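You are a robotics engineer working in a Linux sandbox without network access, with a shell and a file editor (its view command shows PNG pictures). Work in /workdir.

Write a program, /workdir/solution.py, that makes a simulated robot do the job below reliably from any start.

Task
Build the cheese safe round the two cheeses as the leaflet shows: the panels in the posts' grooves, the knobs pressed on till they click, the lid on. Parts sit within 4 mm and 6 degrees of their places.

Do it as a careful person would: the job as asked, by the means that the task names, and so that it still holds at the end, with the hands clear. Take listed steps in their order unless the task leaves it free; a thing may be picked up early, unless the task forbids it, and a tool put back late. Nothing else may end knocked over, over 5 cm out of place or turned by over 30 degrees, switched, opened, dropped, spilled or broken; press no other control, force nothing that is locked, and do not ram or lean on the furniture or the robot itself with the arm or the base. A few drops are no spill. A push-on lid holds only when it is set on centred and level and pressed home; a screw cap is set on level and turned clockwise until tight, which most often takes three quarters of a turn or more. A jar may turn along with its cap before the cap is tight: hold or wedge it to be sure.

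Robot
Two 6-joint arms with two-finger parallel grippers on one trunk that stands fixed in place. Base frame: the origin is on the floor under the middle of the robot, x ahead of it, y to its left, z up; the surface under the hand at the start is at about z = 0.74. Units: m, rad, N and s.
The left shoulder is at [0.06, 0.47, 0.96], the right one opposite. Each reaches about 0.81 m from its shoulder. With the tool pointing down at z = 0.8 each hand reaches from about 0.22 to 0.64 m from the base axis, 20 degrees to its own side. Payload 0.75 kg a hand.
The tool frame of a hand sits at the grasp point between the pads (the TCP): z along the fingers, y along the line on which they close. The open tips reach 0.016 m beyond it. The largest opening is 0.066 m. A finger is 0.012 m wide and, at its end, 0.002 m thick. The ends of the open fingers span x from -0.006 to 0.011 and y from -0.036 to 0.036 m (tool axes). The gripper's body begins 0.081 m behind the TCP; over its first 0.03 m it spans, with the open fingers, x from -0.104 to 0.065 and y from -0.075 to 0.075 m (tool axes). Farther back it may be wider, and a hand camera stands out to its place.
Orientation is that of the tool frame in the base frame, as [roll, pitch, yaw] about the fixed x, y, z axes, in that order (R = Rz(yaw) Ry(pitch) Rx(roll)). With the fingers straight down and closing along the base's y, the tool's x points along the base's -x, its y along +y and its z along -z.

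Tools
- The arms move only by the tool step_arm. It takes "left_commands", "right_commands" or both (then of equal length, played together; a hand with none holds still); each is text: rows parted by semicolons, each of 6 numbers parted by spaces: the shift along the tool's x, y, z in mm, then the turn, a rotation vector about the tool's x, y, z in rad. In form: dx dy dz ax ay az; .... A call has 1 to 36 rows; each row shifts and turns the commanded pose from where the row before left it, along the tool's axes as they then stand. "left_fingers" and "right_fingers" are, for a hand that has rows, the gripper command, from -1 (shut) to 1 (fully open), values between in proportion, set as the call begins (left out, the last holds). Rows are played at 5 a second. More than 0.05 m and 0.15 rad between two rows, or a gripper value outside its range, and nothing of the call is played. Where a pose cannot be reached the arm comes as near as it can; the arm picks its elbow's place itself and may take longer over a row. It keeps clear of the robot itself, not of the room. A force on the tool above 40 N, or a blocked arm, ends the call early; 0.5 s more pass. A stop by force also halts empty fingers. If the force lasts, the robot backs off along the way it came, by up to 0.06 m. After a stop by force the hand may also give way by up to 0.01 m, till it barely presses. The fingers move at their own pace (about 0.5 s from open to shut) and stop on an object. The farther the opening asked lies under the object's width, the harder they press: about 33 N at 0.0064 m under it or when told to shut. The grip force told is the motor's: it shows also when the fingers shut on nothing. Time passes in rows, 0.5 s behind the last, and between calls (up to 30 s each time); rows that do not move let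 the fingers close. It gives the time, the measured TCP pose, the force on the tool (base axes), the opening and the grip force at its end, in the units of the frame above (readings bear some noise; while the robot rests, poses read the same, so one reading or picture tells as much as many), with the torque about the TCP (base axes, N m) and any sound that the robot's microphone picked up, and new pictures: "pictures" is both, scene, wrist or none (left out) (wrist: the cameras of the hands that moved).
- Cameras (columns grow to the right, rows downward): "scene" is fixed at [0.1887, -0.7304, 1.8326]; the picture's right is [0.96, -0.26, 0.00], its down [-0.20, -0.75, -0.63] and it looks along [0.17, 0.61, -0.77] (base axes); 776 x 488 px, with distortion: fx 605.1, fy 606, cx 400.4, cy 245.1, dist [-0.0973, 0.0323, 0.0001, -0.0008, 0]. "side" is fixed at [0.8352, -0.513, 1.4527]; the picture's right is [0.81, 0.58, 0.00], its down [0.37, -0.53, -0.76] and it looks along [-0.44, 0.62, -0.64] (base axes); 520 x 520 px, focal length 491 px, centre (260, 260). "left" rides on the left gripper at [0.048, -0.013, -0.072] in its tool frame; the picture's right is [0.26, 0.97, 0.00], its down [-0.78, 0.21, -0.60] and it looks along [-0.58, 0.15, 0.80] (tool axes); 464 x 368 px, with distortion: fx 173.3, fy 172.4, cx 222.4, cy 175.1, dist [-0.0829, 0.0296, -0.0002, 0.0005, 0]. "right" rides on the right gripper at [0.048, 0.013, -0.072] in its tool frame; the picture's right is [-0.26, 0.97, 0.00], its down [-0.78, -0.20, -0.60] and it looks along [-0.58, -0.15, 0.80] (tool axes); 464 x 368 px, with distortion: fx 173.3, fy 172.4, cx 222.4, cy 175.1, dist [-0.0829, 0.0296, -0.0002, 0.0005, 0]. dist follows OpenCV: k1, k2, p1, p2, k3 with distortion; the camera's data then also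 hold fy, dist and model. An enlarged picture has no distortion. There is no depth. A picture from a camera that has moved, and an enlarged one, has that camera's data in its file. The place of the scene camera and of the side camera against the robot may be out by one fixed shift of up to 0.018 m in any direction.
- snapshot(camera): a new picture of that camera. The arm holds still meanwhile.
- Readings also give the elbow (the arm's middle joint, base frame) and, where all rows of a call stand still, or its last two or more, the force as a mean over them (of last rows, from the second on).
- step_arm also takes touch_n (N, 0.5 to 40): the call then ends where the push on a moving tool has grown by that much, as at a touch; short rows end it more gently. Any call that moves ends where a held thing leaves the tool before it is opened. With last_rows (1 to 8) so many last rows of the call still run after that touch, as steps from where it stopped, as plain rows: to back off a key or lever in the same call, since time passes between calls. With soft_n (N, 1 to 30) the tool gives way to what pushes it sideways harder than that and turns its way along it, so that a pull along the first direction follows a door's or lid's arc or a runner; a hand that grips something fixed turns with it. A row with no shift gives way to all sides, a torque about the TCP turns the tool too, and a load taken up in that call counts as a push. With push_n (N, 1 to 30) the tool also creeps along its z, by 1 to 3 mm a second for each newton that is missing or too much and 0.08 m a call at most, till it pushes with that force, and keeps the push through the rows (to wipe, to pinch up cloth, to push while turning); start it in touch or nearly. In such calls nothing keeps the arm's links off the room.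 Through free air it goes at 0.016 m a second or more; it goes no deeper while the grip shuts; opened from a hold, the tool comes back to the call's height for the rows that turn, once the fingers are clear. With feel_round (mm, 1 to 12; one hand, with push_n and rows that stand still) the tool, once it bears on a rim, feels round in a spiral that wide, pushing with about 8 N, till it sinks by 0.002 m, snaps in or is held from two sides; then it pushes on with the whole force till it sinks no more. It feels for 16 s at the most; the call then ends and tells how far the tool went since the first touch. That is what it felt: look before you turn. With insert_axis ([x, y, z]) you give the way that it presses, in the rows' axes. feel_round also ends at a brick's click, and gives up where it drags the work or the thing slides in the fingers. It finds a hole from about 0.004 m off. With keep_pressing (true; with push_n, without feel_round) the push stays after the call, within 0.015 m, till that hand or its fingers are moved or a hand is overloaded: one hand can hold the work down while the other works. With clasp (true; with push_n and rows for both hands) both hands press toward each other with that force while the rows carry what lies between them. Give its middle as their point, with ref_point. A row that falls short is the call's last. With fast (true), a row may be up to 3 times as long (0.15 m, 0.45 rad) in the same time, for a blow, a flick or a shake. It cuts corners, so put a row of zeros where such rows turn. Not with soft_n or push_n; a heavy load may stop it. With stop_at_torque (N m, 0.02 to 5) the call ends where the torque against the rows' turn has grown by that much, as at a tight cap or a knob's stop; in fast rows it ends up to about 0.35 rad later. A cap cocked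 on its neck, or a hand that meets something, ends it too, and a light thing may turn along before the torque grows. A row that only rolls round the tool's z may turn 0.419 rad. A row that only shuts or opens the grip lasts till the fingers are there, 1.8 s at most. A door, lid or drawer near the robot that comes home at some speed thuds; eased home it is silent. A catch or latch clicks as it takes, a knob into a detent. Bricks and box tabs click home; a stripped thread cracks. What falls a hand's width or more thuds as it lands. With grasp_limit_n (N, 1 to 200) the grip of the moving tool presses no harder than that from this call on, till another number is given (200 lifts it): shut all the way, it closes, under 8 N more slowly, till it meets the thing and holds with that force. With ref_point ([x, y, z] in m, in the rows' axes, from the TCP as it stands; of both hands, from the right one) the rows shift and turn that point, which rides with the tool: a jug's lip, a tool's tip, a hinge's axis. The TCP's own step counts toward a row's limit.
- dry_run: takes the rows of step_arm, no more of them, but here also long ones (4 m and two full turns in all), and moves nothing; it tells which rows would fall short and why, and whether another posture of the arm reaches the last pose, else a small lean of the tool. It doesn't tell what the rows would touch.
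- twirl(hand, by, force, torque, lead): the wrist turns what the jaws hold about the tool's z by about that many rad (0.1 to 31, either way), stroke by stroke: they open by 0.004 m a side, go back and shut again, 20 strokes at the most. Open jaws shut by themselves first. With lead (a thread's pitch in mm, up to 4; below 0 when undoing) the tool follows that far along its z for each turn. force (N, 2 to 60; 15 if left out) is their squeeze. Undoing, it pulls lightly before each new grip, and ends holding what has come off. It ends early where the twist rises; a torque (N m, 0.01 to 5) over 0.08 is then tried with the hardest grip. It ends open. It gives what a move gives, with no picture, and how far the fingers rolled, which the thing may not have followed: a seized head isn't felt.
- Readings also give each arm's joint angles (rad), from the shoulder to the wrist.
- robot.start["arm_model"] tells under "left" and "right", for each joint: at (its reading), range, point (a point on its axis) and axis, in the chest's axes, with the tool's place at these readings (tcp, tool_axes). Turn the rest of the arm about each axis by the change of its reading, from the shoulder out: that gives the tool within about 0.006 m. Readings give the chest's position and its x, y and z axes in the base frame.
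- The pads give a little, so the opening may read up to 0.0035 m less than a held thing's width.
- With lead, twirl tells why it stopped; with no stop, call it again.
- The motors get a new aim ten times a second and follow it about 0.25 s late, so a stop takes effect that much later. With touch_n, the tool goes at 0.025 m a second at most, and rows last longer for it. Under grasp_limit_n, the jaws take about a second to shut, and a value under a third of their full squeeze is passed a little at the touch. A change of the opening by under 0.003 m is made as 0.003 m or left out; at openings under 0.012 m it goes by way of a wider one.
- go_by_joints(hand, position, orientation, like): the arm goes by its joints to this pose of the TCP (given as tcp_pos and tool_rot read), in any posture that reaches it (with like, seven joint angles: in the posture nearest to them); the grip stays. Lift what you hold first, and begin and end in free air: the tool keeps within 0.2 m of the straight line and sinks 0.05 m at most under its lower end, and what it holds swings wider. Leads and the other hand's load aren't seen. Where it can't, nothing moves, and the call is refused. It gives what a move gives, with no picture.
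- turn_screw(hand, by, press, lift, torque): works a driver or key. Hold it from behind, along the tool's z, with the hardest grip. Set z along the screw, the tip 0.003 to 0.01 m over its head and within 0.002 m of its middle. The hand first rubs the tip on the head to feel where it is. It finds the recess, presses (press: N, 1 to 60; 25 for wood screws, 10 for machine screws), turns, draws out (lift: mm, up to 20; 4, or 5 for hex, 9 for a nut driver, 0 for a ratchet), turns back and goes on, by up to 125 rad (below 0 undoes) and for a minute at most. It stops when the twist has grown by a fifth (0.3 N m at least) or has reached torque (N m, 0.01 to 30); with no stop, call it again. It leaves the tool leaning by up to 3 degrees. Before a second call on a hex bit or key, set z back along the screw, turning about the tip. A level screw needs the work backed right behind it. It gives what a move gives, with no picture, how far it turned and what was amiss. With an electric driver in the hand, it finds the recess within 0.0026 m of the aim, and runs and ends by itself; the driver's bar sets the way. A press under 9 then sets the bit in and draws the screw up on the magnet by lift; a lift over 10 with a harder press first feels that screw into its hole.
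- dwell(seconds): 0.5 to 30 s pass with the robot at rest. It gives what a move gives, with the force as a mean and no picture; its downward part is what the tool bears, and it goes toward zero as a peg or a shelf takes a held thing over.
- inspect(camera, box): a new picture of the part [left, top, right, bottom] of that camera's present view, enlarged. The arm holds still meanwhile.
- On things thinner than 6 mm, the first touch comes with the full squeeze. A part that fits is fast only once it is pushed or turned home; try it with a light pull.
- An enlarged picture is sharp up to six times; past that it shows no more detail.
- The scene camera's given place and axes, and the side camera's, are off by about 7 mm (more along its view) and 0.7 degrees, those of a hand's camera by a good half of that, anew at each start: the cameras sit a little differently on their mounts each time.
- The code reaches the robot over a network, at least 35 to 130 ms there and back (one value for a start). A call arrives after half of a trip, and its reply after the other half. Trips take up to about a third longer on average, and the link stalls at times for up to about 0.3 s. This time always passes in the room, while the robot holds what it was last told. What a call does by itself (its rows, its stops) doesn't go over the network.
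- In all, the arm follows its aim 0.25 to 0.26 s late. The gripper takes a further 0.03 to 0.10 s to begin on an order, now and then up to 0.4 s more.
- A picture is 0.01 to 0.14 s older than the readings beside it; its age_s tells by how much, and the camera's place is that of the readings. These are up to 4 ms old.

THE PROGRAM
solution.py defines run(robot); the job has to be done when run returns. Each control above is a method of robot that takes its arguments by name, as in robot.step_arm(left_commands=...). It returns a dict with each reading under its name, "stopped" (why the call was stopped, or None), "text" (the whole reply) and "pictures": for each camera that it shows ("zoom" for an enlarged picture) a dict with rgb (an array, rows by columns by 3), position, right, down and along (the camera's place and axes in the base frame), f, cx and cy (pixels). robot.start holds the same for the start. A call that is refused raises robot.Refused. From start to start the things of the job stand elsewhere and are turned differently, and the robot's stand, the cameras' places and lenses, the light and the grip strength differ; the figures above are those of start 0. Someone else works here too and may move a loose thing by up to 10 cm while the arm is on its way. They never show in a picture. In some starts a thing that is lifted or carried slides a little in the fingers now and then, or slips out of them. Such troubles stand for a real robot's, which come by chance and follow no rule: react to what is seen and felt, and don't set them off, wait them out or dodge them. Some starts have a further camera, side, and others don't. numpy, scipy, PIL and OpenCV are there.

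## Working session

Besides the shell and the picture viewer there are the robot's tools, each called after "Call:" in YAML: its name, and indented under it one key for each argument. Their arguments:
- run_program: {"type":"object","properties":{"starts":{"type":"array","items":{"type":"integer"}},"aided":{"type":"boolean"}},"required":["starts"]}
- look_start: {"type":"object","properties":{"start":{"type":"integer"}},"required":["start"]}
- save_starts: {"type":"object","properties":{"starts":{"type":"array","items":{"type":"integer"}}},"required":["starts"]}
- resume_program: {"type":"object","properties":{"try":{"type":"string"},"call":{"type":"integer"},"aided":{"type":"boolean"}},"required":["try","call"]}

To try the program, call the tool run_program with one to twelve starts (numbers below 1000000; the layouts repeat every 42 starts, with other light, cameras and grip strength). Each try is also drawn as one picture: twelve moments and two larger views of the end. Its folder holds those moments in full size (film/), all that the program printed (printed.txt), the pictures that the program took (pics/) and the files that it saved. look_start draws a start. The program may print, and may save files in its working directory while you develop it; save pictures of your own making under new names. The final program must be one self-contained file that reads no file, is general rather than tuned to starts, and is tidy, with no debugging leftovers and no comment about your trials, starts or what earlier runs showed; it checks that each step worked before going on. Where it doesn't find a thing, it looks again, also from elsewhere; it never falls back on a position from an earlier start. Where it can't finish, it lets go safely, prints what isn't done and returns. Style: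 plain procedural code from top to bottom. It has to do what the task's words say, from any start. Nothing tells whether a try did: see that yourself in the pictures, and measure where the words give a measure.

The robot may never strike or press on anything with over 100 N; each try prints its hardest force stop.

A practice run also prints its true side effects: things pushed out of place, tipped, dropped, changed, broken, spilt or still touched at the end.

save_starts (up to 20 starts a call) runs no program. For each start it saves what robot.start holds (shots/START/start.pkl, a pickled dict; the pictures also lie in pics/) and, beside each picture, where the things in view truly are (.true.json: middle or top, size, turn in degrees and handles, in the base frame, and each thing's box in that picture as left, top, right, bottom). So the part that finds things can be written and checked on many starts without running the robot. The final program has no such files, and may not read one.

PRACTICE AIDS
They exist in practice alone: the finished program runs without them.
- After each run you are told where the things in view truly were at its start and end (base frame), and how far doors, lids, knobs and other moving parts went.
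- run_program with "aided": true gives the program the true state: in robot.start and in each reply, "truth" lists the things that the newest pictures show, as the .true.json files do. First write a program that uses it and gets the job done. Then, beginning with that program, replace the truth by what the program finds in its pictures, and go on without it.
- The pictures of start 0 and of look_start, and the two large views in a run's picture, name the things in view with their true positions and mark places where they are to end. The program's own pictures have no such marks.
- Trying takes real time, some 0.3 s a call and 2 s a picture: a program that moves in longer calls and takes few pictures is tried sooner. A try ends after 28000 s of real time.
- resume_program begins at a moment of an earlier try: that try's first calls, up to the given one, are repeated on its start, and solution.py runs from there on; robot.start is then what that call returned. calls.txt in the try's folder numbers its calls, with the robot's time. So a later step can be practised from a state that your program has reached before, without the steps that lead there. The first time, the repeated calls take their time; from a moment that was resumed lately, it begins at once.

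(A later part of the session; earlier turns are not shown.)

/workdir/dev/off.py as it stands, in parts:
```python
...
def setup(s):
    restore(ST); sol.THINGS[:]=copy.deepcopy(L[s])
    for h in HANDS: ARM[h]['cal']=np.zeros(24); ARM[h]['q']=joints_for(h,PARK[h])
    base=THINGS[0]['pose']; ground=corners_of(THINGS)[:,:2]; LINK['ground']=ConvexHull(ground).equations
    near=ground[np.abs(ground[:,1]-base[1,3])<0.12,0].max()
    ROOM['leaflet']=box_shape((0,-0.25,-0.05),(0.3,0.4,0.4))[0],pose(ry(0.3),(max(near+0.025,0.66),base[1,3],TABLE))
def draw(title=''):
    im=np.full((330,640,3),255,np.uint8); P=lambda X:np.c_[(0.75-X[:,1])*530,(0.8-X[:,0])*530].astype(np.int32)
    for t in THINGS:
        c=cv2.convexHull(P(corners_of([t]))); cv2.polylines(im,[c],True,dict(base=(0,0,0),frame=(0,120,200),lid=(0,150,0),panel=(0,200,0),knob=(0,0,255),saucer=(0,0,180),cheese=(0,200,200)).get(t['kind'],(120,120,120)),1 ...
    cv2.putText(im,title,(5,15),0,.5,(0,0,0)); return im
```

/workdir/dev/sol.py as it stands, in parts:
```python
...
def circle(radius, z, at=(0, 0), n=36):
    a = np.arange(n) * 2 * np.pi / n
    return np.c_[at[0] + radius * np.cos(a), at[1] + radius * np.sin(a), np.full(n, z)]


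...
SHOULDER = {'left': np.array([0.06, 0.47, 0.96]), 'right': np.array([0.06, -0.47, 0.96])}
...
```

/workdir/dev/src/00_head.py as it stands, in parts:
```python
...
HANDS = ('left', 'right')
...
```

```bash
cd /workdir/dev/src && cat 60_cal* 65_things*
```

```text
# ---------------------------------------------------------------- calibration

def box_shape(low, high):
    return make_shape([block(low, high) / MM], gap=1000), np.eye(4)


def set_up(robot):
    """Notes the start readings and the cameras, and brings both arms to known commands, clear of the table."""
    for state in (LINK, ARM, CAMERA, THINGS, ROOM):
        state.clear()
    LINK['robot'] = robot
    for hand in HANDS:
        ARM[hand] = dict(cal=np.zeros(24), lag=np.zeros((2, 6)), held=None, grip=None)
    take_readings(robot.start)
    for name, picture in robot.start['pictures'].items():
        CAMERA[name] = dict(lens=lens_of(picture), pose=place_of(picture))
    for hand in HANDS:
        CAMERA[hand]['mount'] = inv(links(hand, ARM[hand]['q'])[2]) @ CAMERA[hand].pop('pose')
    ROOM.update(table=box_shape((0.2, -1, 0), (1.2, 1.2, TABLE)), stand=box_shape((-0.5, -1, 0), (0.18, 1, 0.85)),
                unknown=box_shape((0.2, -1, 0), (1.2, 1.2, TABLE + 0.19)), leaflet=box_shape((0.76, -0.3, 0), (1.2, 0.7, 1.3)))
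    for hand in HANDS:
        T = tool_at(hand)
        anchor(hand, joints_for(hand, shift(z=max(0.0, 1.04 - T[2, 3])) @ T, 0.2))
    for hand in HANDS:
        travel(hand, PARK[hand], OPENING)


def gaze(eye, target, hand, roll, aside=0.0, ahead=0.14):
    """A tool pose with its camera at eye and the target in the part of the picture that the fingers leave free."""
    view = unit(target - eye)
    across = unit(np.cross(view, rz(roll)[:, 0]))
    R = np.array([np.cross(across, view), across, view]).T @ rz(np.pi) @ rx(aside) @ ry(ahead)
    return pose(R, eye - R @ eye_of(hand)[:3, 3])


def rough_places(wide, base):
    """Where the base at its known pose may appear in a whole view, if the camera is turned a little on its mount."""
    cuts, eye, turn = cuts_of([new_thing('base')]), wide['pose'][:3, 3], np.eye(4)
    free_of_robot(wide)
    for reach in (0.09, 0.04, 0.02):
        yaws = yaw_of(base) + np.linspace(-2.2, 2.2, 7) * max(reach, 0.04)
        place = search(cuts, [dict(wide, pose=inv(turn) @ wide['pose'])], around(base[:3, 3], reach), yaws)[0][1]
        known, found = unit(base[:3, 3] - eye), unit(place[:3, 3] + (0, 0, TABLE) - eye)
        step = np.cross(known, found)
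        step += known * (yaw_of(inv(base) @ place) - step[2]) * known[2]
        turn = turn @ shift(*eye) @ twist(np.r_[0, 0, 0, step]) @ shift(*-eye)
    return [turn @ base, base]


def fit_base(picture, starts, widths):
    """The best of the base's fits to a picture from several starts."""
    best = None
    for T in starts:
        fit = fit_edges([(SHAPE['base'], T)], [picture], T, [0.012] * 3 + [0.06] * 3, widths=widths)
        if best is None or fit['match'] * fit['colour'] > best['match'] * best['colour']:
            best = dict(fit, pose=fit['motion'] @ T)
        if best['match'] > 0.75:
            break
    return best


def base_sighting(name, wide, starts):
    """Measures the base as a camera sees it, without trusting the camera's place."""
    T = fit_base(wide, starts, (5, 3.5, 2.5, 1.5, 1))['pose']
    close = take_picture(name, apply(T, SHAPE['base']['corners']), 12)
    if close is None:
        return None
    starts = [T] + starts + [T @ shift(*step) for step in 0.012 * np.r_[np.eye(3), -np.eye(3)]]
    fit = fit_base(close, starts, (4, 2.5, 1.5, 1, 0.6, 0.4, 0.3, 0.3))
    if fit['match'] < 0.66 or fit['colour'] < 0.6 or fit['count'] < 150:
        return None
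    spread = np.linalg.inv(fit['info'] + np.eye(6)) + np.diag(np.repeat([0.3 * MM, 0.001], 3) ** 2)
    return dict(q=wide['q'], seen=inv(close['pose']) @ fit['pose'], weight=np.linalg.cholesky(np.linalg.inv(spread)).T)


def solve_calibration(hand, sightings, base, base_free):
    """Fits the arm's calibration, and if free the base's place, to the sightings.  Gives the base and the misfit."""
    spread = np.r_[CALIBRATION_SPREAD, np.array([0.05, 0.05, 0.3]) if base_free else np.full(3, 1e-6)]
    placed = lambda x: base @ pose(rz(x[26]), (x[24], x[25], 0))

    def misfit(x):
        to_base, eye = inv(placed(x)), eye_of(hand, x[:24])
        return np.array([s['weight'] @ untwist(to_base @ tool_at(hand, s['q'], x[:24]) @ eye @ s['seen']) for s in sightings])

    x = least_squares(lambda x: np.r_[misfit(x).ravel(), x / spread], np.r_[ARM[hand]['cal'], 0, 0, 0],
                      loss='soft_l1', f_scale=2, x_scale=spread, max_nfev=15, ftol=1e-3).x
    ARM[hand]['cal'] = x[:24]
    return placed(x), float(np.median(norm(misfit(x))))


def calibration_views(hand, base, count):
    """Joint vectors, as unlike each other as can be, from which the hand's camera sees the base."""
    random, scene, points, options = np.random.default_rng(1), obstacles(hand), hand_points(OPENING), []
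    for _ in range(3000):
        eye = random.uniform((0.2, base[1, 3] - 0.45, 1.04), (0.6, base[1, 3] + 0.4, 1.2))
        if unit(eye - base[:3, 3])[2] > 0.62 and len(options) < 150:
            T = gaze(eye, base[:3, 3], hand, *random.uniform((-np.pi, -0.45, 0.05), (np.pi, 0.45, 0.25)))
            q = joints_for(hand, T, -0.1)
            if q is not None and abs(q[3]) < 1.3 and T[2, 2] < -0.5 and room_at(hand, q, points, scene) > 0.025:
                options.append(q)
    weight, chosen, ordered = np.array([2, 2, 2, 1.5, 1.5, 0.6]), [ARM[hand]['q']], [ARM[hand]['q']]
    while options and len(chosen) <= count:
        chosen.append(max(options, key=lambda q: norm((np.array(chosen) - q) * weight).min()))
    del chosen[0]
    while chosen:
        ordered.append(chosen.pop(int(np.argmin(norm(np.array(chosen) - ordered[-1])))))
    return ordered[1:]


def first_sight():
    """Looks for the base with the left hand's camera from one place after another."""
    for x, y, ahead in ((0.38, 0.16, 0.46), (0.34, 0.0, 0.46), (0.40, 0.34, 0.48), (0.30, -0.02, 0.44)):
        target = np.array([ahead, y - 0.04, TABLE])
        travel('left', gaze(np.array([x, y + 0.06, 1.16]), target, 'left', 0.0))
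        rest('left')
        wide = take_picture('left')
        note_table_colour(wide)
        places = search(cuts_of([new_thing('base')]), [wide], around(target, 0.3), np.radians(np.arange(0, 90, 4)), 2, 0.1)
        sighting = base_sighting('left', wide, [place @ turn @ shift(z=TABLE) for _, place in places for turn in turns(4)[:2]])
        if sighting:
            T = wide['pose'] @ sighting['seen']
            return sighting, pose(rz(yaw_of(T)), (T[0, 3], T[1, 3], TABLE))
    raise Trouble('the base is not in sight')


def calibrate():
    """Calibrates both arms and the fixed cameras against the base.  Gives its pose and the whole views taken."""
    sighting, base = first_sight()
    views = []
    for hand, sightings in (('left', [sighting]), ('right', [])):
        if sightings:
            base = solve_calibration(hand, sightings, base, True)[0]
        for q in calibration_views(hand, base, 11):
            travel(hand, tool_at(hand, q))
            rest(hand)
            views.append(take_picture(hand))
            if 'white' not in CAMERA[hand]:
                note_table_colour(views[-1])
            sighting = base_sighting(hand, views[-1], rough_places(views[-1], base))
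            if sighting:
                sightings.append(sighting)
                base, misfit = solve_calibration(hand, sightings, base, hand == 'left')
        park(hand)
        if len(sightings) < 6 or misfit > 8:
            raise Trouble('the %s arm could not be calibrated' % hand)
    for view in views:
        view['pose'] = camera_pose(view['name'], view['q'])
    for name in [name for name in CAMERA if name not in HANDS]:
        wide = take_picture(name)
        note_table_colour(wide)
        sighting = base_sighting(name, wide, rough_places(wide, base))
        if sighting and norm(untwist(inv(wide['pose']) @ base @ inv(sighting['seen']))) < 0.07:
            wide['pose'] = CAMERA[name]['pose'] = base @ inv(sighting['seen'])
            views.append(wide)
        else:
            del CAMERA[name]
    return base, views
# ---------------------------------------------------------------- keeping track of the things
# A thing has a kind, a pose and the thing that it sits in ('on'; None on the table or in a hand).

ROUND = ('saucer', 'cheese', 'knob')
LOOKOUTS = {'left': ((0.34, 0.62), (0.5, 0.5), (0.42, 0.3), (0.32, 0.12)),
            'right': ((0.34, -0.4), (0.5, -0.34), (0.42, -0.14))}


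def new_thing(kind, T=shift(z=TABLE), on=None):
    return dict(kind=kind, pose=T, on=on)


def root_thing(thing):
    return root_thing(thing['on']) if thing['on'] else thing


def group_of(thing):
    """The thing and all that sits in it."""
    return [thing] + [t for child in THINGS if child['on'] is thing for t in group_of(child)]


def all_but(things):
    return [t for t in THINGS if not any(t is s for s in things)]


def corners_of(things):
    return np.concatenate([apply(T, shape['corners']) for shape, T in shapes_of(things)])


def move_things(things, motion):
    for thing in things:
        thing['pose'] = motion @ thing['pose']


def level_pose(thing):
    return pose(rz(yaw_of(thing['pose'])), thing['pose'][:3, 3] * (1, 1, 0))


def fit_standing(things, pictures, slack, gauge=None, lean=0.004, widths=(4, 2.5, 1.5, 1, 0.6, 0.4, 0.3)):
    """Fits things, as one body, that may have slid by slack on their support."""
    turn = 1e-4 if things[0]['kind'] in ROUND and lean_of(things[0]['pose']) < 0.5 else 0.08
    return fit_edges(shapes_of(things), pictures, shift(*things[0]['pose'][:3, 3]), [slack, slack, 1 * MM, lean, lean, turn],
                     shapes_of(all_but(things)), widths, gauge)


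def convincing(fit):
    return fit['count'] >= 20 and fit['match'] > 0.5 and fit['colour'] > 0.55


def best_views(views, point, count):
    """The views that show the point largest, well inside the picture and not behind the robot."""
    def size(view):
        seen = apply(inv(view['pose']), point[None])
        if not inside(view['lens'], pixels(view['lens'], seen), 15)[0] or hidden(point[None], view['pose'][:3, 3], solids(view['robot']))[0]:
            return 0
        return view['lens']['f'][0] / norm(seen[0])
    return sorted(views, key=size)[-count:]


def find_group(things, views, area, known):
    """Searches the area for things that form one body, in a place that none of the known things takes up.

    Moves them there and gives the merit of the match, or 0 if they are not found.
    """
    origin, kind = level_pose(things[0]), things[0]['kind']
    upright = lean_of(things[0]['pose']) < 0.5 or lean_of(things[0]['pose']) > 2.6
    period = 1 if kind in ROUND and upright else 90 if kind in ('frame', 'lid') else 360
    yaws = yaw_of(origin) + np.radians(np.arange(0, period, 4))
    taken, before = solids(shapes_of(known)), [t['pose'] for t in things]
    places = search(cuts_of(things, origin), views, area, yaws, 8, 0.02)
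    best, merit, first = before, 0, None
    for score, place in places:
        for thing, T in zip(things, before):
            thing['pose'] = place @ inv(origin) @ T
        cores = solids(shapes_of(things))[1][:, :3]
        if score < max(0.2, 0.75 * (first or 0)) or clearance(cores, taken) < 0:
            continue
        fit = fit_standing(things, best_views(views, things[0]['pose'][:3, 3], 5), 4 * MM, widths=(4, 2.5, 1.5, 1))
        if convincing(fit) and score * fit['match'] * fit['colour'] > merit:
            best, merit = [fit['motion'] @ t['pose'] for t in things], score * fit['match'] * fit['colour']
            first = first or score
    for thing, T in zip(things, best):
        thing['pose'] = T
    return merit


def look_round(jitter=0.0):
    """Whole views of the table from both hands' lookouts and from the fixed cameras."""
    views = []
    for hand in HANDS:
        park(OTHER[hand])
        for x, y in LOOKOUTS[hand]:
            target = np.array([x + 0.05 + jitter, y - jitter, TABLE])
            eye = target + unit((SHOULDER[hand] - target) * (1, 1, 0)) * (0.1 + jitter) + (0, 0, 0.4)
            travel(hand, gaze(eye, target, hand, 0.0, ahead=0.1))
            views.append(take_picture(hand))
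    park('right')
    return views + [take_picture(name) for name in CAMERA if name not in HANDS]


def survey(base, views):
    """Finds all the parts."""
    THINGS.append(new_thing('base', base))
    post_rack, panel_rack = new_thing('post_rack'), new_thing('panel_rack')
    wanted = [[new_thing('frame')], [new_thing('lid')],
              [panel_rack] + [new_thing('panel', shift(y=y * MM, z=TABLE + 5 * MM), panel_rack) for y in (-63, -21, 21, 63)],
              [post_rack] + [new_thing('post', shift(x=x * MM, z=TABLE + 22 * MM), post_rack) for x in (-84, -28, 28, 84)]]
    wanted += [[new_thing(kind)] for kind in ['saucer'] * 2 + ['cheese'] * 2 + ['knob'] * 4]
    views = views[::4]
    for jitter in (0.0, 0.05, -0.04):
        views = views + look_round(jitter)
        for things in list(wanted):
            if find_group(things, views, WHOLE_TABLE, THINGS):
                THINGS.extend(things)
                wanted = [other for other in wanted if other is not things]
        if not wanted:
            break
    else:
        raise Trouble('not found: ' + ', '.join(things[-1]['kind'] for things in wanted))
    ground = corners_of(THINGS)[:, :2]
    LINK['ground'] = ConvexHull(ground).equations
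    near = ground[np.abs(ground[:, 1] - base[1, 3]) < 0.12, 0].max()
    lean = pose(ry(0.3), (max(near + 0.025, 0.66), base[1, 3], TABLE))
    ROOM['leaflet'] = box_shape((0, -0.25, -0.05), (0.3, 0.4, 0.4))[0], lean
    del ROOM['unknown']
```

```bash
cd /workdir/dev/src && cat 70_plan* 75_measure*
```

```text
# ---------------------------------------------------------------- planning grasps
# Per kind, in mm: where the pads take it, how many like ways round it can be taken, its width there, the opening
# to come with, how far above its seat it starts to enter it, how high it is brought, and the points that enter.

PAD = shift(x=2.5 * MM, z=6 * MM)
BACK = 0.05
TILTS = np.radians([0, 15, -15, 30, -30, 42, -42, 52])
HANDLING = dict(
    base=dict(at=(0, 88.2, 23), ways=4, width=23, opening=40, entry=0, rise=3),
    saucer=dict(at=(0, 33.2, 19.5), ways=18, width=3.6, opening=15, entry=4, rise=34, ends=circle(30, 0, n=4)),
    cheese=dict(at=(0, 0, 30), ways=18, width=47.5, opening=66, entry=17, rise=38, ends=circle(22, 0, n=4)),
    post=dict(at=(0, 0, 100), ways=4, width=25.5, opening=40, entry=17, rise=34, ends=square(10, -17)),
    panel=dict(at=(0, 0, 106), ways=2, width=6, opening=22, entry=116, rise=152, ends=square(78, 0, half_y=3)),
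    frame=dict(at=(0, 85, 12.5), ways=4, width=29.5, opening=46, entry=23, rise=40, ends=square(85, 0)),
    knob=dict(at=(0, 0, 15), ways=18, width=21, opening=38, entry=11, rise=30, ends=circle(8, 0, n=4)),
    lid=dict(at=(0, 0, 29), ways=16, width=24, opening=42, entry=8, rise=42, ends=square(68, 0)))
SYMMETRY = dict(base=1, saucer=18, cheese=18, post=1, panel=2, frame=4, knob=18, lid=4)


def size_of(thing, key):
    return HANDLING[thing['kind']][key] * MM


def turns(n):
    return [pose(rz(2 * np.pi * k / n)) for k in range(n)]


@functools.cache
def grasps_of(kind):
    """Tool poses in a thing's own frame for taking it from above, each with what its tilt costs."""
    how = HANDLING[kind]
    at = pose(rx(-0.29 if kind == 'saucer' else 0), np.array(how['at']) * MM)
    grasps = [(turn @ at @ downward((0, 0, 0), yaw, tilt) @ inv(PAD), 1.6 * tilt ** 2 + 0.15 * (tilt < 0))
              for tilt in TILTS for turn in turns(how['ways']) for yaw in ((0, np.pi) if how['at'][1] else (0,))]
    points, own = hand_points(how['opening'] * MM), solids([(SHAPE[kind], np.eye(4))])
    return [(grasp, cost) for grasp, cost in grasps if clearance(apply(grasp, points), own) > 1.5 * MM]


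def strain(q):
    """How unwelcome a posture is: stretched out, near a joint's end or with the forearm rolled far."""
    over = np.array([0.8 - q[2], 0.55 - q[4], abs(q[3]) - 1.0, abs(q[5]) - 2.3, q[2] - 2.35, q[1] - 0.9])
    return float(np.maximum(over, 0) @ (2.5, 2, 0.4, 0.7, 1, 1) + 0.03 * abs(q[5]))


def stance_of(hand, thing, rise, cheap=False):
    """A function that tells what it costs to take or leave the thing with the tool at a pose (infinite: no way).

    The tool also has to get BACK from there with open fingers, and rise with the thing.
    """
    points = hand_points(size_of(thing, 'opening'))
    margin = np.interp(-points[:, 2], (-0.012, 0.01, 0.06), (0.001, 0.004, 0.009))
    scene, known = solids(shapes_of(all_but(group_of(thing))) + list(ROOM.values())), {}

    def cost(T):
        key = tuple(np.round(T[:3].ravel(), 4))
        if key not in known:
            poses = [T, T @ shift(z=-BACK), shift(z=rise) @ T]
            postures = [joints_for(hand, P) for P in poses]
            if any(q is None for q in postures):
                known[key] = np.inf
            else:
                room = 3 if cheap else min(min((distances(apply(P, points), scene) / margin).min() for P in poses),
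                                           clearance(apply(links(hand, postures[0])[1], FOREARM['points']), scene) / 0.009)
                known[key] = max(map(strain, postures)) + (np.inf if room < 1 else 0.5 * max(0, 2.5 - room))
        return known[key]
    return cost


def like_poses(thing, seats):
    return [seat @ turn for seat in seats for turn in turns(SYMMETRY[thing['kind']])]


def plan_carry(hand, thing, seats, rise=None, start=None):
    """The cheapest grasp with which a hand takes the thing and, if seats are given, sets it into one.

    Gives the cost and the grasp.
    """
    taking = stance_of(hand, thing, min(size_of(thing, 'rise'), 0.034))
    leaving = stance_of(hand, thing, size_of(thing, 'rise') if rise is None else rise)
    start, goals, best = thing['pose'] if start is None else start, like_poses(thing, seats), (np.inf, None)
    for grasp, cost in grasps_of(thing['kind']):
        if cost < best[0]:
            cost += taking(start @ grasp)
        if cost < best[0] and goals:
            cost += min(leaving(goal @ grasp) for goal in goals)
        if cost < best[0]:
            best = cost, grasp
    return best


def footprint_gap(items, spots, radius):
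    """How far a disc at each spot on the table stays from (shape, pose) pairs, seen from above."""
    gap = np.full(len(spots), 1.0)
    for shape, T in items:
        sides = ConvexHull(apply(T, shape['corners'])[:, :2]).equations
        gap = np.minimum(gap, (spots @ sides[:, :2].T + sides[:, 2]).max(1) - radius)
    return gap


def table_spots(inset, step):
    """A grid of places within the ground that the things stood on at first, at least inset from its border."""
    spots = np.array([(x, y) for x in np.arange(0.26, 0.74, step) for y in np.arange(-0.4, 0.8, step)])
    return spots[(spots @ LINK['ground'][:, :2].T + LINK['ground'][:, 2]).max(1) < -inset]


def plan_set_down(hand, thing, then, seats=(), keep_off=()):
    """A free spot to which one hand takes the thing, so that the hand 'then' can take it on to a seat.

    Gives the cost, the first hand's grasp and the spot.
    """
    half = np.abs(SHAPE[thing['kind']]['corners'][:, :2]).max()
    spots = table_spots(0.6 * half, 0.02)
    gap = footprint_gap(shapes_of(all_but([thing])) + list(keep_off), spots, half)
    stretch = sum(np.maximum(0, np.abs(norm(spots - SHOULDER[h][:2]) - 0.38) - 0.1) ** 2 for h in (hand, then))
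    order = np.argsort(stretch + 0.6 * np.maximum(0, 0.06 - gap) + 0.02 * norm(spots - thing['pose'][:2, 3]))
    best, tried = (np.inf, None, None), []
    for spot in spots[order][gap[order] > 0.015]:
        if len(tried) >= (30 if best[1] is None else 5):
            break
        if any(norm(spot - other) < 0.03 for other in tried):
            continue
        tried.append(spot)
        T = pose(rz(0 if thing['kind'] in ('frame', 'lid') else yaw_of(thing['pose'])), (*spot, TABLE))
        outline = apply(T, SHAPE[thing['kind']]['points'])
        if clearance(outline, solids(shapes_of(all_but([thing])) + list(keep_off))) < 0.012:
            continue
        cost, grasp = plan_carry(hand, thing, [T], 0.034)
        if cost < best[0]:
            cost += plan_carry(then, thing, seats, start=T)[0]
        if cost < best[0]:
            best = cost, grasp, T
    return best


def plan_handover(giver, thing, seats):
    """How one hand takes a panel by an upper corner and passes it to the other, which sets it into a seat.

    Gives the cost, both grasps and the panel's pose at the meeting.
    """
    taker, opening = OTHER[giver], size_of(thing, 'opening')
    taking, leaving = stance_of(giver, thing, 0.034), stance_of(taker, thing, size_of(thing, 'rise'))
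    firsts = [(turn @ shift(x=-0.062, z=0.104) @ downward((0, 0, 0), yaw, tilt * np.cos(yaw)) @ inv(PAD), 0.2 * tilt)
              for turn in turns(2) for yaw in (0, np.pi) for tilt in np.radians([35, 45, 55, 65, 75])]
    firsts = [(g, cost + taking(thing['pose'] @ g)) for g, cost in firsts]
    seconds = [(g, cost + min(leaving(goal @ g) for goal in like_poses(thing, seats))) for g, cost in grasps_of('panel')]
    meetings = [pose(rz(yaw) @ ry(pitch), (x, y, 0.95)) @ turn for x in (0.27, 0.36) for y in (-0.07, 0, 0.07, 0.14)
                for yaw in np.radians([70, 90, 110]) for pitch in (-0.3, 0, 0.3) for turn in turns(2)]
    scene, points = solids(shapes_of(all_but([thing])) + list(ROOM.values())), hand_points(opening)
    best, stances = (np.inf, None, None, None), {hand: stance_of(hand, thing, 0.0, cheap=True) for hand in HANDS}
    for (first, a), (second, b) in sorted(itertools.product(firsts, seconds), key=lambda pair: pair[0][1] + pair[1][1]):
        if a + b >= best[0]:
            break
        hand_at = lambda T: solids(finger_shapes(T, opening) + [(PALM, T)])
        gap = min(clearance(apply(second @ shift(z=-back), points), hand_at(first)) for back in (0, BACK / 2, BACK))
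        for T in meetings if gap > 0.012 else []:
            cost = a + b + 40 * (0.03 - gap) + stances[giver](T @ first) + stances[taker](T @ second)
            if cost < best[0] and clearance(apply(T, np.r_[SHAPE['panel']['points'], apply(first, points)]), scene) > 0.025:
                best = cost, first, second, T
    return best


# ---------------------------------------------------------------- the safe's seats, and where to build it

SEATS = dict(
    saucer=[shift(a * MM, a * MM, 10 * MM) for a in (31, -31)],
    cheese=[shift(a * MM, a * MM, 14 * MM) for a in (31, -31)],
    post=[turn @ shift(-85 * MM, -85 * MM, 28 * MM) for turn in turns(4)],
    panel=[turn @ shift(0, 85 * MM, 28 * MM) for turn in turns(4)],
    frame=[shift(z=144 * MM)],
    knob=[turn @ shift(85 * MM, 85 * MM, 156 * MM) for turn in turns(4)],
    lid=[shift(z=148 * MM)])
WHOLE_SAFE = make_shape([block((-100, -100, 0), (100, 100, 156))], gap=50)


def swept(A, B, margin):
    """The space that the base takes up on its way from A to B."""
    outline = block((-0.1 - margin, -0.1 - margin, 0), (0.1 + margin, 0.1 + margin, 0.028))
    return make_shape([np.r_[apply(A, outline), apply(B, outline)] / MM], gap=1000), np.eye(4)


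def reach_cost(site):
    """What it costs to reach the highest and the farthest seats with the base at the site."""
    total = 0
    for kind, hands in (('panel', HANDS), ('post', ['left'])):
        thing, grasps = new_thing(kind), grasps_of(kind)
        stances = [stance_of(hand, thing, size_of(thing, 'rise'), cheap=True) for hand in hands]
        for seat in SEATS[kind]:
            best = 6
            for (grasp, cost), stance in itertools.product(grasps, stances):
                if cost < best:
                    best = min(best, cost + stance(site @ seat @ grasp))
            total += best
    return total


def building_sites(base):
    """Poses to which the base can slide, the best first, each with the things that lie in the way."""
    racks = shapes_of([t for t in THINGS if t['kind'].endswith('rack')])
    loose = [t for t in THINGS if t['on'] is None and t['kind'] in SEATS]
    spots = table_spots(0.07, 0.015)
    spots = spots[(footprint_gap(racks, spots, 0.1) > 0) & (norm(spots - SHOULDER['left'][:2]) < 0.58)]
    sites = []
    for site in [base['pose']] + [pose(rz(yaw), (*spot, TABLE)) for spot in spots for yaw in {yaw_of(base['pose'])}]:
        way = solids([swept(base['pose'], site, 0)])
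        gap = min(clearance(apply(T, shape['points']), way) for shape, T in racks)
        if gap > 0.012 or site is base['pose']:
            blocking = [t for t in loose if clearance(apply(t['pose'], SHAPE[t['kind']]['points']), way) < 0.012]
            blocking = [] if site is base['pose'] else blocking
            effort = sum(0.3 if t['kind'] in ROUND else 1.2 for t in blocking) + 0.3 * (site is not base['pose'])
            sites.append((reach_cost(site) + effort + 20 * (0.03 - gap) + norm(site[:3, 3] - base['pose'][:3, 3]), site, blocking))
    return [entry[1:] for entry in sorted(sites, key=lambda entry: entry[0])]


def plan_slide(base, site):
    """The hand and the grasp on the base's wall with which it is drawn to the site, or None."""
    options, ahead = [], unit(site[:3, 3] - base['pose'][:3, 3])
    for hand in HANDS:
        stance = stance_of(hand, base, 0.003)
        for grasp, cost in grasps_of('base'):
            leading = unit((base['pose'] @ grasp)[:2, 3] - base['pose'][:2, 3]) @ ahead[:2]
            cost += 0.8 * (1 - leading) + max(stance(between(base['pose'], site, s) @ grasp) for s in np.linspace(0, 1, 6))
            options.append((cost, hand, grasp))
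    cost, hand, grasp = min(options, key=lambda option: option[0])
    return (hand, grasp) if cost < np.inf else None
# ---------------------------------------------------------------- measuring at close range

class Moved(Trouble):
    """A thing is not where it was; it has been found again."""


def fixed_cameras():
    return [name for name in CAMERA if name not in HANDS]


def close_ups(names, things, margin=8 * MM):
    corners = corners_of(things)
    points = np.concatenate([corners + step for step in margin * np.r_[np.eye(3), -np.eye(3)]])
    return [picture for picture in (take_picture(name, points[::max(1, len(points) // 300)]) for name in names) if picture]


def set_pose(thing, T):
    """Notes a measured pose; for a held thing that also tells how it lies in the hand."""
    thing['pose'] = T
    for hand in HANDS:
        if ARM[hand]['held'] is thing:
            ARM[hand]['grip'] = inv(tool_at(hand)) @ T


def locate(things, hand, pictures):
    """Measures a group of things anew, with the hand's camera as the gauge.  Searches for it if it has moved."""
    before = things[0]['pose']
    if lean_of(before) < 0.05:
        move_things(things, level_pose(things[0]) @ shift(z=TABLE) @ inv(before))
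    fit = fit_standing(things, pictures, 3 * MM, hand, widths=(3, 2, 1.3, 0.8, 0.5, 0.4, 0.3))
    if not convincing(fit):
        views = [take_picture(name) for name in [hand] + fixed_cameras()]
        if not find_group(things, views, around(before[:3, 3], 0.14), all_but(things)):
            raise Trouble('the %s is not where it was' % things[0]['kind'])
        if norm(things[0]['pose'][:3, 3] - before[:3, 3]) > 0.012:
            raise Moved('the %s has moved' % things[0]['kind'])
        fit = fit_standing(things, pictures, 3 * MM, hand, widths=(3, 2, 1.3, 0.8, 0.5, 0.4, 0.3))
    move_things(things, fit['motion'])


def fit_freely(thing, pictures, hand, frame, spread, starts=()):
    """The best fit of one thing from its noted pose and, if that does not convince, from other starts."""
    best = None
    for start in [np.eye(4)] + [frame @ twist(x) @ inv(frame) for x in starts]:
        fit = fit_edges([(SHAPE[thing['kind']], start @ thing['pose'])], pictures, frame, spread, shapes_of(all_but([thing])),
                        (3, 2, 1.3, 0.8, 0.5, 0.4, 0.3), hand)
        fit['pose'] = fit['motion'] @ start @ thing['pose']
        if best is None or fit['match'] * fit['colour'] > best['match'] * best['colour']:
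            best = fit
        if best['match'] > 0.7 and convincing(best):
            break
    if thing['kind'] in ROUND:
        best['pose'] = best['pose'] @ pose(rz(yaw_of(inv(best['pose']) @ thing['pose'])))
    return best


def measure_grip(hand, pictures):
    """Measures how the held thing lies between the pads, where it can slide and swing."""
    thing = ARM[hand]['held']
    swing = 0.05 if thing['kind'] in ROUND + ('lid', 'frame') else 0.02
    starts = [(x * MM, 0, z * MM, 0, turn, 0) for x, z in ((0, 0), (0, 6), (5, 3), (-5, 3))
              for turn in (0, 0.08, -0.08, 0.2, -0.2)][1:]
    fit = fit_freely(thing, pictures, hand, tool_at(hand) @ PAD, [4 * MM, 1.5 * MM, 4 * MM, swing, 0.1, swing], starts)
    if not convincing(fit):
        raise Trouble('the %s is not seen in the hand' % thing['kind'])
    moved = norm(corners_of([thing]) - apply(fit['pose'], SHAPE[thing['kind']]['corners'])).max()
    set_pose(thing, fit['pose'])
    return moved


def turn_to_grooves(post, pictures):
    """Turns a post's model by quarters till its grooves lie where the pictures show them.  Gives the lead of that turn."""
    scores = []
    for turn in turns(4):
        T, score = post['pose'] @ turn, 0
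        for picture in pictures:
            X, uv, normal, tint = edge_samples([(SHAPE['post'], T)], picture, shapes_of(all_but([post])), 3000)
            local = np.abs(apply(inv(T), X))
            groove = (local[:, :2].min(1) < 6 * MM) & (local[:, :2].max(1) > 5 * MM) & (local[:, 2] > 0.07)
            if groove.sum() > 5:
                sigma = max(0.8, 0.4 * MM * picture['lens']['f'][0] / norm(T[:3, 3] + 0.11 * T[:3, 2] - picture['pose'][:3, 3]))
                found, weight = edge_candidates(picture, uv[groove], normal[groove], tint[groove], sigma)
                score += ((weight * np.exp(-0.5 * (found / sigma) ** 2)).max(1) - 0.25).sum()
        scores.append(score)
    set_pose(post, post['pose'] @ turns(4)[int(np.argmax(scores))])
    return np.diff(np.sort(scores))[-1]
```

```bash
cd /workdir/dev/src && cat 80_skills* 90_job*; cat ../off.py ../t19.py ../ld.py ../ed.py ../lg.sh
```

```text
# ---------------------------------------------------------------- taking and setting

def holds(hand, thing):
    return abs(ARM[hand]['width'] - size_of(thing, 'width')) < (2.9 * MM if size_of(thing, 'width') < 0.01 else 5 * MM)


def lower(hand, T, step=7 * MM, give=3.5 * MM):
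    """Moves the tool straight to T in short steps.  Gives how far short of T it was held up, or 0."""
    start = tool_at(hand)
    length = norm(T[:3, 3] - start[:3, 3])
    way, n = unit(T[:3, 3] - start[:3, 3]), int(length / step) + 1
    for left in np.linspace(length, 0, n + 1)[1:]:
        through = glide(hand, shift(*-left * way) @ T, 0.4 * length / n + 1e-4, learn=False)
        short = (T[:3, 3] - tool_at(hand)[:3, 3]) @ way
        if not through or short > left + give:
            return max(short, 1e-4)
    return 0.0


def approach(hand, thing, grasp):
    """Brings the open fingers round a thing, looking at it on the way."""
    held = ARM[OTHER[hand]]['held'] is thing
    travel(hand, thing['pose'] @ grasp @ shift(z=-BACK), size_of(thing, 'opening'))
    for back in (0.022, 0.0):
        rest(hand)
        before = thing['pose']
        pictures = close_ups([hand], [thing])
        if not held:
            group = group_of(root_thing(thing))
            locate(group, hand, pictures + (close_ups([hand], group) if len(group) > 1 and back else []))
        if held or thing['on']:
            fit = fit_freely(thing, pictures, hand, thing['pose'] @ grasp, [3 * MM] * 3 + [0.04] * 3)
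            if not convincing(fit):
                raise Trouble('the %s is not seen clearly' % thing['kind'])
            set_pose(thing, fit['pose'])
        if norm((before @ grasp - thing['pose'] @ grasp)[:3, 3]) > 0.01:
            raise Moved('the %s has moved' % thing['kind'])
        T = thing['pose'] @ grasp
        if back:
            glide(hand, T @ shift(z=-back))
            settle(hand, T @ shift(z=-back), within=1.2 * MM)
        elif lower(hand, T, 0.012, 4 * MM):
            glide(hand, T @ shift(z=-BACK))
            raise Trouble('the fingers met something at the %s' % thing['kind'])
    settle(hand, T, within=1.0 * MM, tries=3)


def close_on(hand, thing):
    rest(hand, 2, fingers=0.0)
    rest(hand, 2)
    if not holds(hand, thing):
        let_go(hand, size_of(thing, 'opening'))
        raise Trouble('the grip on the %s failed' % thing['kind'])


def take_hold(hand, thing):
    ARM[hand].update(held=thing, grip=inv(tool_at(hand)) @ thing['pose'])
    thing['on'] = None


def let_go(hand, opening):
    """Opens the fingers and draws them back."""
    ARM[hand].update(held=None, grip=None)
    rest(hand, 2, fingers=opening)
    glide(hand, tool_at(hand) @ shift(z=-BACK), 0.008)


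def check_hold(hand):
    thing = ARM[hand]['held']
    if not holds(hand, thing):
        ARM[hand].update(held=None, grip=None)
        raise Trouble('the %s has slipped out of the hand' % thing['kind'])


def pick(hand, thing, grasp):
    approach(hand, thing, grasp)
    close_on(hand, thing)
    take_hold(hand, thing)
    glide(hand, shift(z=min(size_of(thing, 'rise'), 0.034)) @ tool_at(hand), 0.005)
    rest(hand)
    check_hold(hand)
    measure_grip(hand, close_ups([hand] + fixed_cameras(), [thing]))


def set_into(hand, seats):
    """Sets the held thing into the seat that suits the grip best, and lets go.  Gives the seat."""
    thing, base = ARM[hand]['held'], THINGS[0]
    rise, entry = size_of(thing, 'rise'), size_of(thing, 'entry')
    stance = stance_of(hand, thing, rise)
    goal = min(like_poses(thing, seats), key=lambda T: stance(T @ inv(ARM[hand]['grip'])))
    seat = inv(base['pose']) @ goal
    tool = lambda height: shift(z=height) @ base['pose'] @ seat @ inv(ARM[hand]['grip'])
    ends = lambda: apply(ARM[hand]['grip'], size_of(thing, 'ends'))

    def look(names):
        rest(hand)
        check_hold(hand)
        there = [thing, new_thing(thing['kind'], base['pose'] @ seat)] if rise < 0.1 else [thing]
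        pictures = close_ups(names, there, 0.015)
        locate(group_of(base), hand, pictures + close_ups([hand], group_of(base)))
        return measure_grip(hand, pictures)

    travel(hand, tool(rise))
    look([hand] + fixed_cameras())
    for attempt in range(4):
        glide(hand, tool(entry + 4 * MM), 0.005)
        settle(hand, tool(entry + 4 * MM), ends(), 1.2 * MM)
        look([hand] + fixed_cameras())
        settle(hand, tool(entry + 4 * MM), ends())
        short = lower(hand, tool(0))
        if short < 3 * MM or thing['kind'] == 'knob':
            break
    else:
        raise Trouble('the %s does not go into its place' % thing['kind'])
    if thing['kind'] == 'knob':
        for depth in (3, 5, 7, 9, 11):
            glide(hand, tool(-depth * MM), 0.002, learn=False)
        glide(hand, tool(0), 0.002, learn=False)
    let_go(hand, size_of(thing, 'opening'))
    thing['pose'] = base['pose'] @ seat
    return seat


def check_seat(hand, thing, seat):
    """Measures a part that has been let go and notes it as built in if it sits right."""
    base = THINGS[0]
    rest(hand)
    pictures = close_ups([hand] + fixed_cameras(), [thing], 0.015)
    thing['on'] = base
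    locate(group_of(base), hand, pictures + close_ups([hand], group_of(base)))
    fit = fit_freely(thing, pictures, hand, thing['pose'], [3 * MM] * 3 + [0.05] * 3)
    thing['pose'] = fit['pose']
    miss = untwist(inv(base['pose'] @ seat) @ fit['pose'])
    if not convincing(fit) or norm(miss[:3]) > 3 * MM or norm(miss[3:]) > 0.07:
        thing['on'] = None
        raise Trouble('the %s does not sit right' % thing['kind'])
    thing['pose'] = base['pose'] @ seat @ twist(miss * (1, 1, 0, 0, 0, 1))


def set_down(hand, T):
    """Stands the held thing on the table at T."""
    thing = ARM[hand]['held']
    tool = lambda height: shift(z=height) @ T @ inv(ARM[hand]['grip'])
    travel(hand, tool(0.034))
    rest(hand)
    check_hold(hand)
    measure_grip(hand, close_ups([hand], [thing]))
    glide(hand, tool(8 * MM), 0.006)
    lower(hand, tool(-1 * MM), 5 * MM)
    thing['pose'] = pose(rz(yaw_of(thing['pose'])), (*thing['pose'][:2, 3], TABLE))
    let_go(hand, size_of(thing, 'opening'))
    rest(hand)
    locate([thing], hand, close_ups([hand], [thing]))


def hand_over(giver, thing, second, meeting):
    taker = OTHER[giver]
    travel(giver, meeting @ inv(ARM[giver]['grip']))
    rest(giver)
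    check_hold(giver)
    measure_grip(giver, close_ups([giver] + fixed_cameras(), [thing]))
    approach(taker, thing, second)
    close_on(taker, thing)
    take_hold(taker, thing)
    let_go(giver, size_of(thing, 'opening'))
    park(giver)
    check_hold(taker)
    measure_grip(taker, close_ups([taker] + fixed_cameras(), [thing]))


def slide_base(hand, grasp, site):
    base = THINGS[0]
    approach(hand, base, grasp)
    close_on(hand, base)
    grip, group = inv(tool_at(hand)) @ base['pose'], group_of(base)
    glide(hand, site @ inv(grip), 0.005, learn=False)
    T = tool_at(hand) @ grip
    move_things(group, pose(rz(yaw_of(T)), (*T[:2, 3], TABLE)) @ inv(base['pose']))
    glide(hand, tool_at(hand) @ shift(z=-0.5 * MM), learn=False)
    let_go(hand, size_of(base, 'opening'))
    rest(hand)
    locate(group, hand, close_ups([hand] + fixed_cameras(), group))
# ---------------------------------------------------------------- the job

def loose(kind):
    return [t for t in THINGS if t['kind'] == kind and t['on'] is not THINGS[0]]


def free_seats(kind):
    base = THINGS[0]
    taken = [t['pose'][:3, 3] for t in THINGS if t['kind'] == kind and t['on'] is base]
    return [T for T in (base['pose'] @ seat for seat in SEATS[kind]) if all(norm(T[:3, 3] - p) > 0.02 for p in taken)]


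def inspect_posts():
    """Finds which way the grooves of the posts in the rack face."""
    for post in loose('post'):
        if not post.get('turned'):
            top = apply(post['pose'], np.array([0, 0, 0.116]))
            travel('left', gaze(top + unit((SHOULDER['left'] - top) * (1, 1, 0)) * 0.02 + (0, 0, 0.17), top, 'left', 0.0))
            rest('left')
            group = group_of(root_thing(post))
            locate(group, 'left', close_ups(['left'], group))
            pictures = close_ups(['left'], [post])
            set_pose(post, fit_freely(post, pictures, 'left', post['pose'], [2 * MM] * 3 + [0.02, 0.02, 0.08])['pose'])
            post['turned'] = turn_to_grooves(post, pictures) > 3


def move_aside(thing, keep_off):
    (cost, grasp, spot), hand = min(((plan_set_down(hand, thing, 'left', (), keep_off), hand) for hand in HANDS),
                                    key=lambda option: option[0][0])
    if grasp is None:
        raise Trouble('no free spot for the %s' % thing['kind'])
    park(OTHER[hand])
    pick(hand, thing, grasp)
    set_down(hand, spot)


def move_base():
    base = THINGS[0]
    site, blocking = building_sites(base)[0]
    for thing in blocking:
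        move_aside(thing, [swept(base['pose'], site, 0.01)])
    if site is not base['pose']:
        hand, grasp = plan_slide(base, site)
        park(OTHER[hand])
        slide_base(hand, grasp, site)


def build_in(kind):
    """Brings one more part of this kind into its place."""
    seats = free_seats(kind)
    if kind == 'post':
        park('right')
        inspect_posts()
    (cost, grasp), hand, thing = min(((plan_carry(hand, t, seats), hand, t) for hand in HANDS for t in loose(kind)),
                                     key=lambda option: option[0][0])
    if cost > 1.5 and kind == 'panel':
        (other, first, second, meeting), panel = min(((plan_handover('right', t, seats), t) for t in loose(kind)),
                                                     key=lambda option: option[0][0])
        if other + 0.7 < cost:
            park('left')
            pick('right', panel, first)
            hand_over('right', panel, second, meeting)
            return check_seat('left', panel, set_into('left', seats))
    elif cost > 2.5:
        (other, first, spot), giver, part = min(((plan_set_down(giver, t, OTHER[giver], seats), giver, t)
                                                 for t in loose(kind) for giver in HANDS), key=lambda option: option[0][0])
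        if other + 1 < cost:
            park(OTHER[giver])
            pick(giver, part, first)
            set_down(giver, spot)
            hand, thing = OTHER[giver], part
            cost, grasp = plan_carry(hand, thing, seats)
    if grasp is None:
        raise Trouble('no way to bring a %s into place' % kind)
    park(OTHER[hand])
    pick(hand, thing, grasp)
    check_seat(hand, thing, set_into(hand, seats))
from ld import *
L=pickle.load(open('/workdir/dev/states/layouts.pkl','rb'))
ST=pickle.load(open('/workdir/dev/states/1.pkl','rb'))[0]
def setup(s):
    restore(ST); sol.THINGS[:]=copy.deepcopy(L[s])
    for h in HANDS: ARM[h]['cal']=np.zeros(24); ARM[h]['q']=joints_for(h,PARK[h])
    base=THINGS[0]['pose']; ground=corners_of(THINGS)[:,:2]; LINK['ground']=ConvexHull(ground).equations
    near=ground[np.abs(ground[:,1]-base[1,3])<0.12,0].max()
    ROOM['leaflet']=box_shape((0,-0.25,-0.05),(0.3,0.4,0.4))[0],pose(ry(0.3),(max(near+0.025,0.66),base[1,3],TABLE))
def draw(title=''):
    im=np.full((330,640,3),255,np.uint8); P=lambda X:np.c_[(0.75-X[:,1])*530,(0.8-X[:,0])*530].astype(np.int32)
    for t in THINGS:
        c=cv2.convexHull(P(corners_of([t]))); cv2.polylines(im,[c],True,dict(base=(0,0,0),frame=(0,120,200),lid=(0,150,0),panel=(0,200,0),knob=(0,0,255),saucer=(0,0,180),cheese=(0,200,200)).get(t['kind'],(120,120,120)),1)
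    cv2.putText(im,title,(5,15),0,.5,(0,0,0)); return im
from off import *
def kinds(k): return [t for t in THINGS if t['kind']==k]
def sim(s):
    setup(s); base=THINGS[0]; out=[]; t0=time.time()
    site,bl=building_sites(base)[0]; way=[swept(base['pose'],site,0.01)]
    out.append('site %s %.1f'%(site[:2,3],reach_cost(site)))
    for t in bl:
        r=[(plan_set_down(h,t,'left',(),way),h) for h in HANDS]; (c,g,T),h=min(r,key=lambda a:a[0][0]); out.append('clr %s %s %.1f'%(t['kind'][0],h[0],c))
        if T is not None: t['pose']=T
    if site is not base['pose']: out.append('slide %s'%(plan_slide(base,site) or ['NONE'])[0][0]); base['pose']=site
    for k in SEATS:
        free=[base['pose']@S for S in SEATS[k]]; o=[]
        while free:
            todo=[t for t in kinds(k) if t['on'] is not base]
            if not todo: break
            opts=[(plan_carry(h,t,free),h,t) for h in HANDS for t in todo]
            (c,g),h,t=min(opts,key=lambda a:a[0][0]); tag=h[0]
            if c>3:
                if k=='panel':
                    r=[(plan_handover('right',t,free),t) for t in todo]; (c2,g1,g2,T),t2=min(r,key=lambda a:a[0][0])
                    if c2<c: c,g,h,t,tag=c2,g2,'left',t2,'H'
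                else:
                    r=[(plan_set_down(a,t,b,free),b,t) for t in todo for a,b in (('right','left'),('left','right'))]; (c2,g1,T),b,t2=min(r,key=lambda a:a[0][0])
                    if c2<c: t=t2; t['pose']=T; h=b; c,g=c2,plan_carry(h,t,free)[1]; tag='R'+h[0]
            o.append('%s%.1f'%(tag,c))
            i=0
            if g is not None:
                lv=stance_of(h,t,size_of(t,'rise')); i=int(np.argmin([min(lv(G@g) for G in like_poses(t,[S])) for S in free]))
            t['pose']=free.pop(i); t['on']=base
        out.append(k[:3]+':'+','.join(o))
    print(s,' '.join(out),'%.0fs'%(time.time()-t0),flush=True)
for s in map(int,sys.argv[1:]): sim(s)
import sys,pickle,glob,copy,cv2,numpy as np,time
sys.path.insert(0,'/workdir/dev')
import sol
from sol import *
from mont import montage
np.set_printoptions(linewidth=200,suppress=True,precision=2)
def rundir(n): return sorted(glob.glob('/workdir/runs/%s'%n if '_start' in n else '/workdir/runs/*_start%s'%n))[-1]
def load(n):
    d=rundir(n); f=open(d+'/dump.pkl','rb'); out=[]
    while True:
        try: e=pickle.load(f); e['dir']=d; out.append(e)
        except (EOFError,pickle.UnpicklingError): return out
def restore(st):
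    st=copy.deepcopy(st)
    for k in ('ARM','CAMERA','ROOM'): getattr(sol,k).clear(); getattr(sol,k).update(st[k])
    sol.THINGS[:]=st['THINGS']
def full(p,d):
    p=dict(p); p['rgb']=cv2.imread('%s/p%04d.png'%(d,p['id']))[:,:,::-1].copy(); p['blurred']={}
    p['robot']=list(zip([FINGER,FINGER,PALM,FOREARM,UPPER_ARM]*2,p['robot'])); return p
def overlay(p,items,others=(),sc=1,im=None,col=(255,255,0)):
    im=cv2.resize(p['rgb'][:,:,::-1],None,fx=sc,fy=sc,interpolation=cv2.INTER_CUBIC).copy() if im is None else im
    if items:
        X,uv,n,t=edge_samples(list(items),p,list(others),3000)
        for u in (uv+.5)*sc-.5: cv2.circle(im,(int(round(u[0]*16)),int(round(u[1]*16))),9,col,-1,cv2.LINE_AA,4)
    return im
def wire(p,shape,T,im,sc=1,col=(0,255,255)):
    for u in (pixels(p['lens'],apply(inv(p['pose'])@T,shape['points']))+.5)*sc-.5:
        if abs(u).max()<5000: cv2.circle(im,(int(round(u[0]*16)),int(round(u[1]*16))),9,col,-1,cv2.LINE_AA,4)
def ck(run,call=None):
    fs=sorted(glob.glob(rundir(run)+'/ck*.pkl'),key=lambda f:int(f.split('ck')[-1][:-4])); st=pickle.load(open(rundir(run)+'/ck%d.pkl'%call if call else fs[-1],'rb')); restore(st); LINK.update(st['LINK']); return st
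def sub(p,*pairs):
    p='/workdir/dev/src/'+p; s=open(p).read()
    for a,b in zip(pairs[::2],pairs[1::2]):
        assert a in s,(p,a); s=s.replace(a,b)
    open(p,'w').write(s)
def cut(p,a,b,new):
    p='/workdir/dev/src/'+p; s=open(p).read(); i=s.index(a); j=s.index(b,i) if b else len(s); open(p,'w').write(s[:i]+new+s[j:])
#!/bin/bash
# lg.sh RUN fromcall tocall [v]
awk -v a=${2:-0} -v b=${3:-99999} '($1+0>=a && $1+0<=b && $1 ~ /^[0-9]+$/) || /Error|Trouble:|Refused/' /workdir/runs/$1/log.txt | if [ -z "$4" ]; then grep -v '  fit \|  settle\| find '; else cat; fi | cut -c1-${W:-190} | sed 's/  */ /g'
```

```bash
cd /workdir && cat > dev/t30.py <<'E'
from off import *
ims=[]
for s in range(0,40):
    setup(s); im=draw(str(s))
    P=lambda X:np.c_[(0.75-X[:,1])*530,(0.8-X[:,0])*530].astype(np.int32)
    for h in HANDS:
        c=P(SHOULDER[h][None,:])[0]
        for r in (0.25,0.5,0.58): cv2.circle(im,(int(c[0]),int(c[1])),int(r*530),(255,200,150),1)
    ims.append(im)
for k in range(2):
    rows=[np.hstack(ims[20*k+3*i:20*k+3*i+3]) for i in range(6)]
    cv2.imwrite('/workdir/dev/m%d.png'%(k+1),np.vstack(rows))
E
cd dev && python t30.py; ls ../start0/pics
```

```text
000_left.json
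000_left.png
000_right.json
000_right.png
000_scene.json
000_scene.png
000_side.json
000_side.png
```

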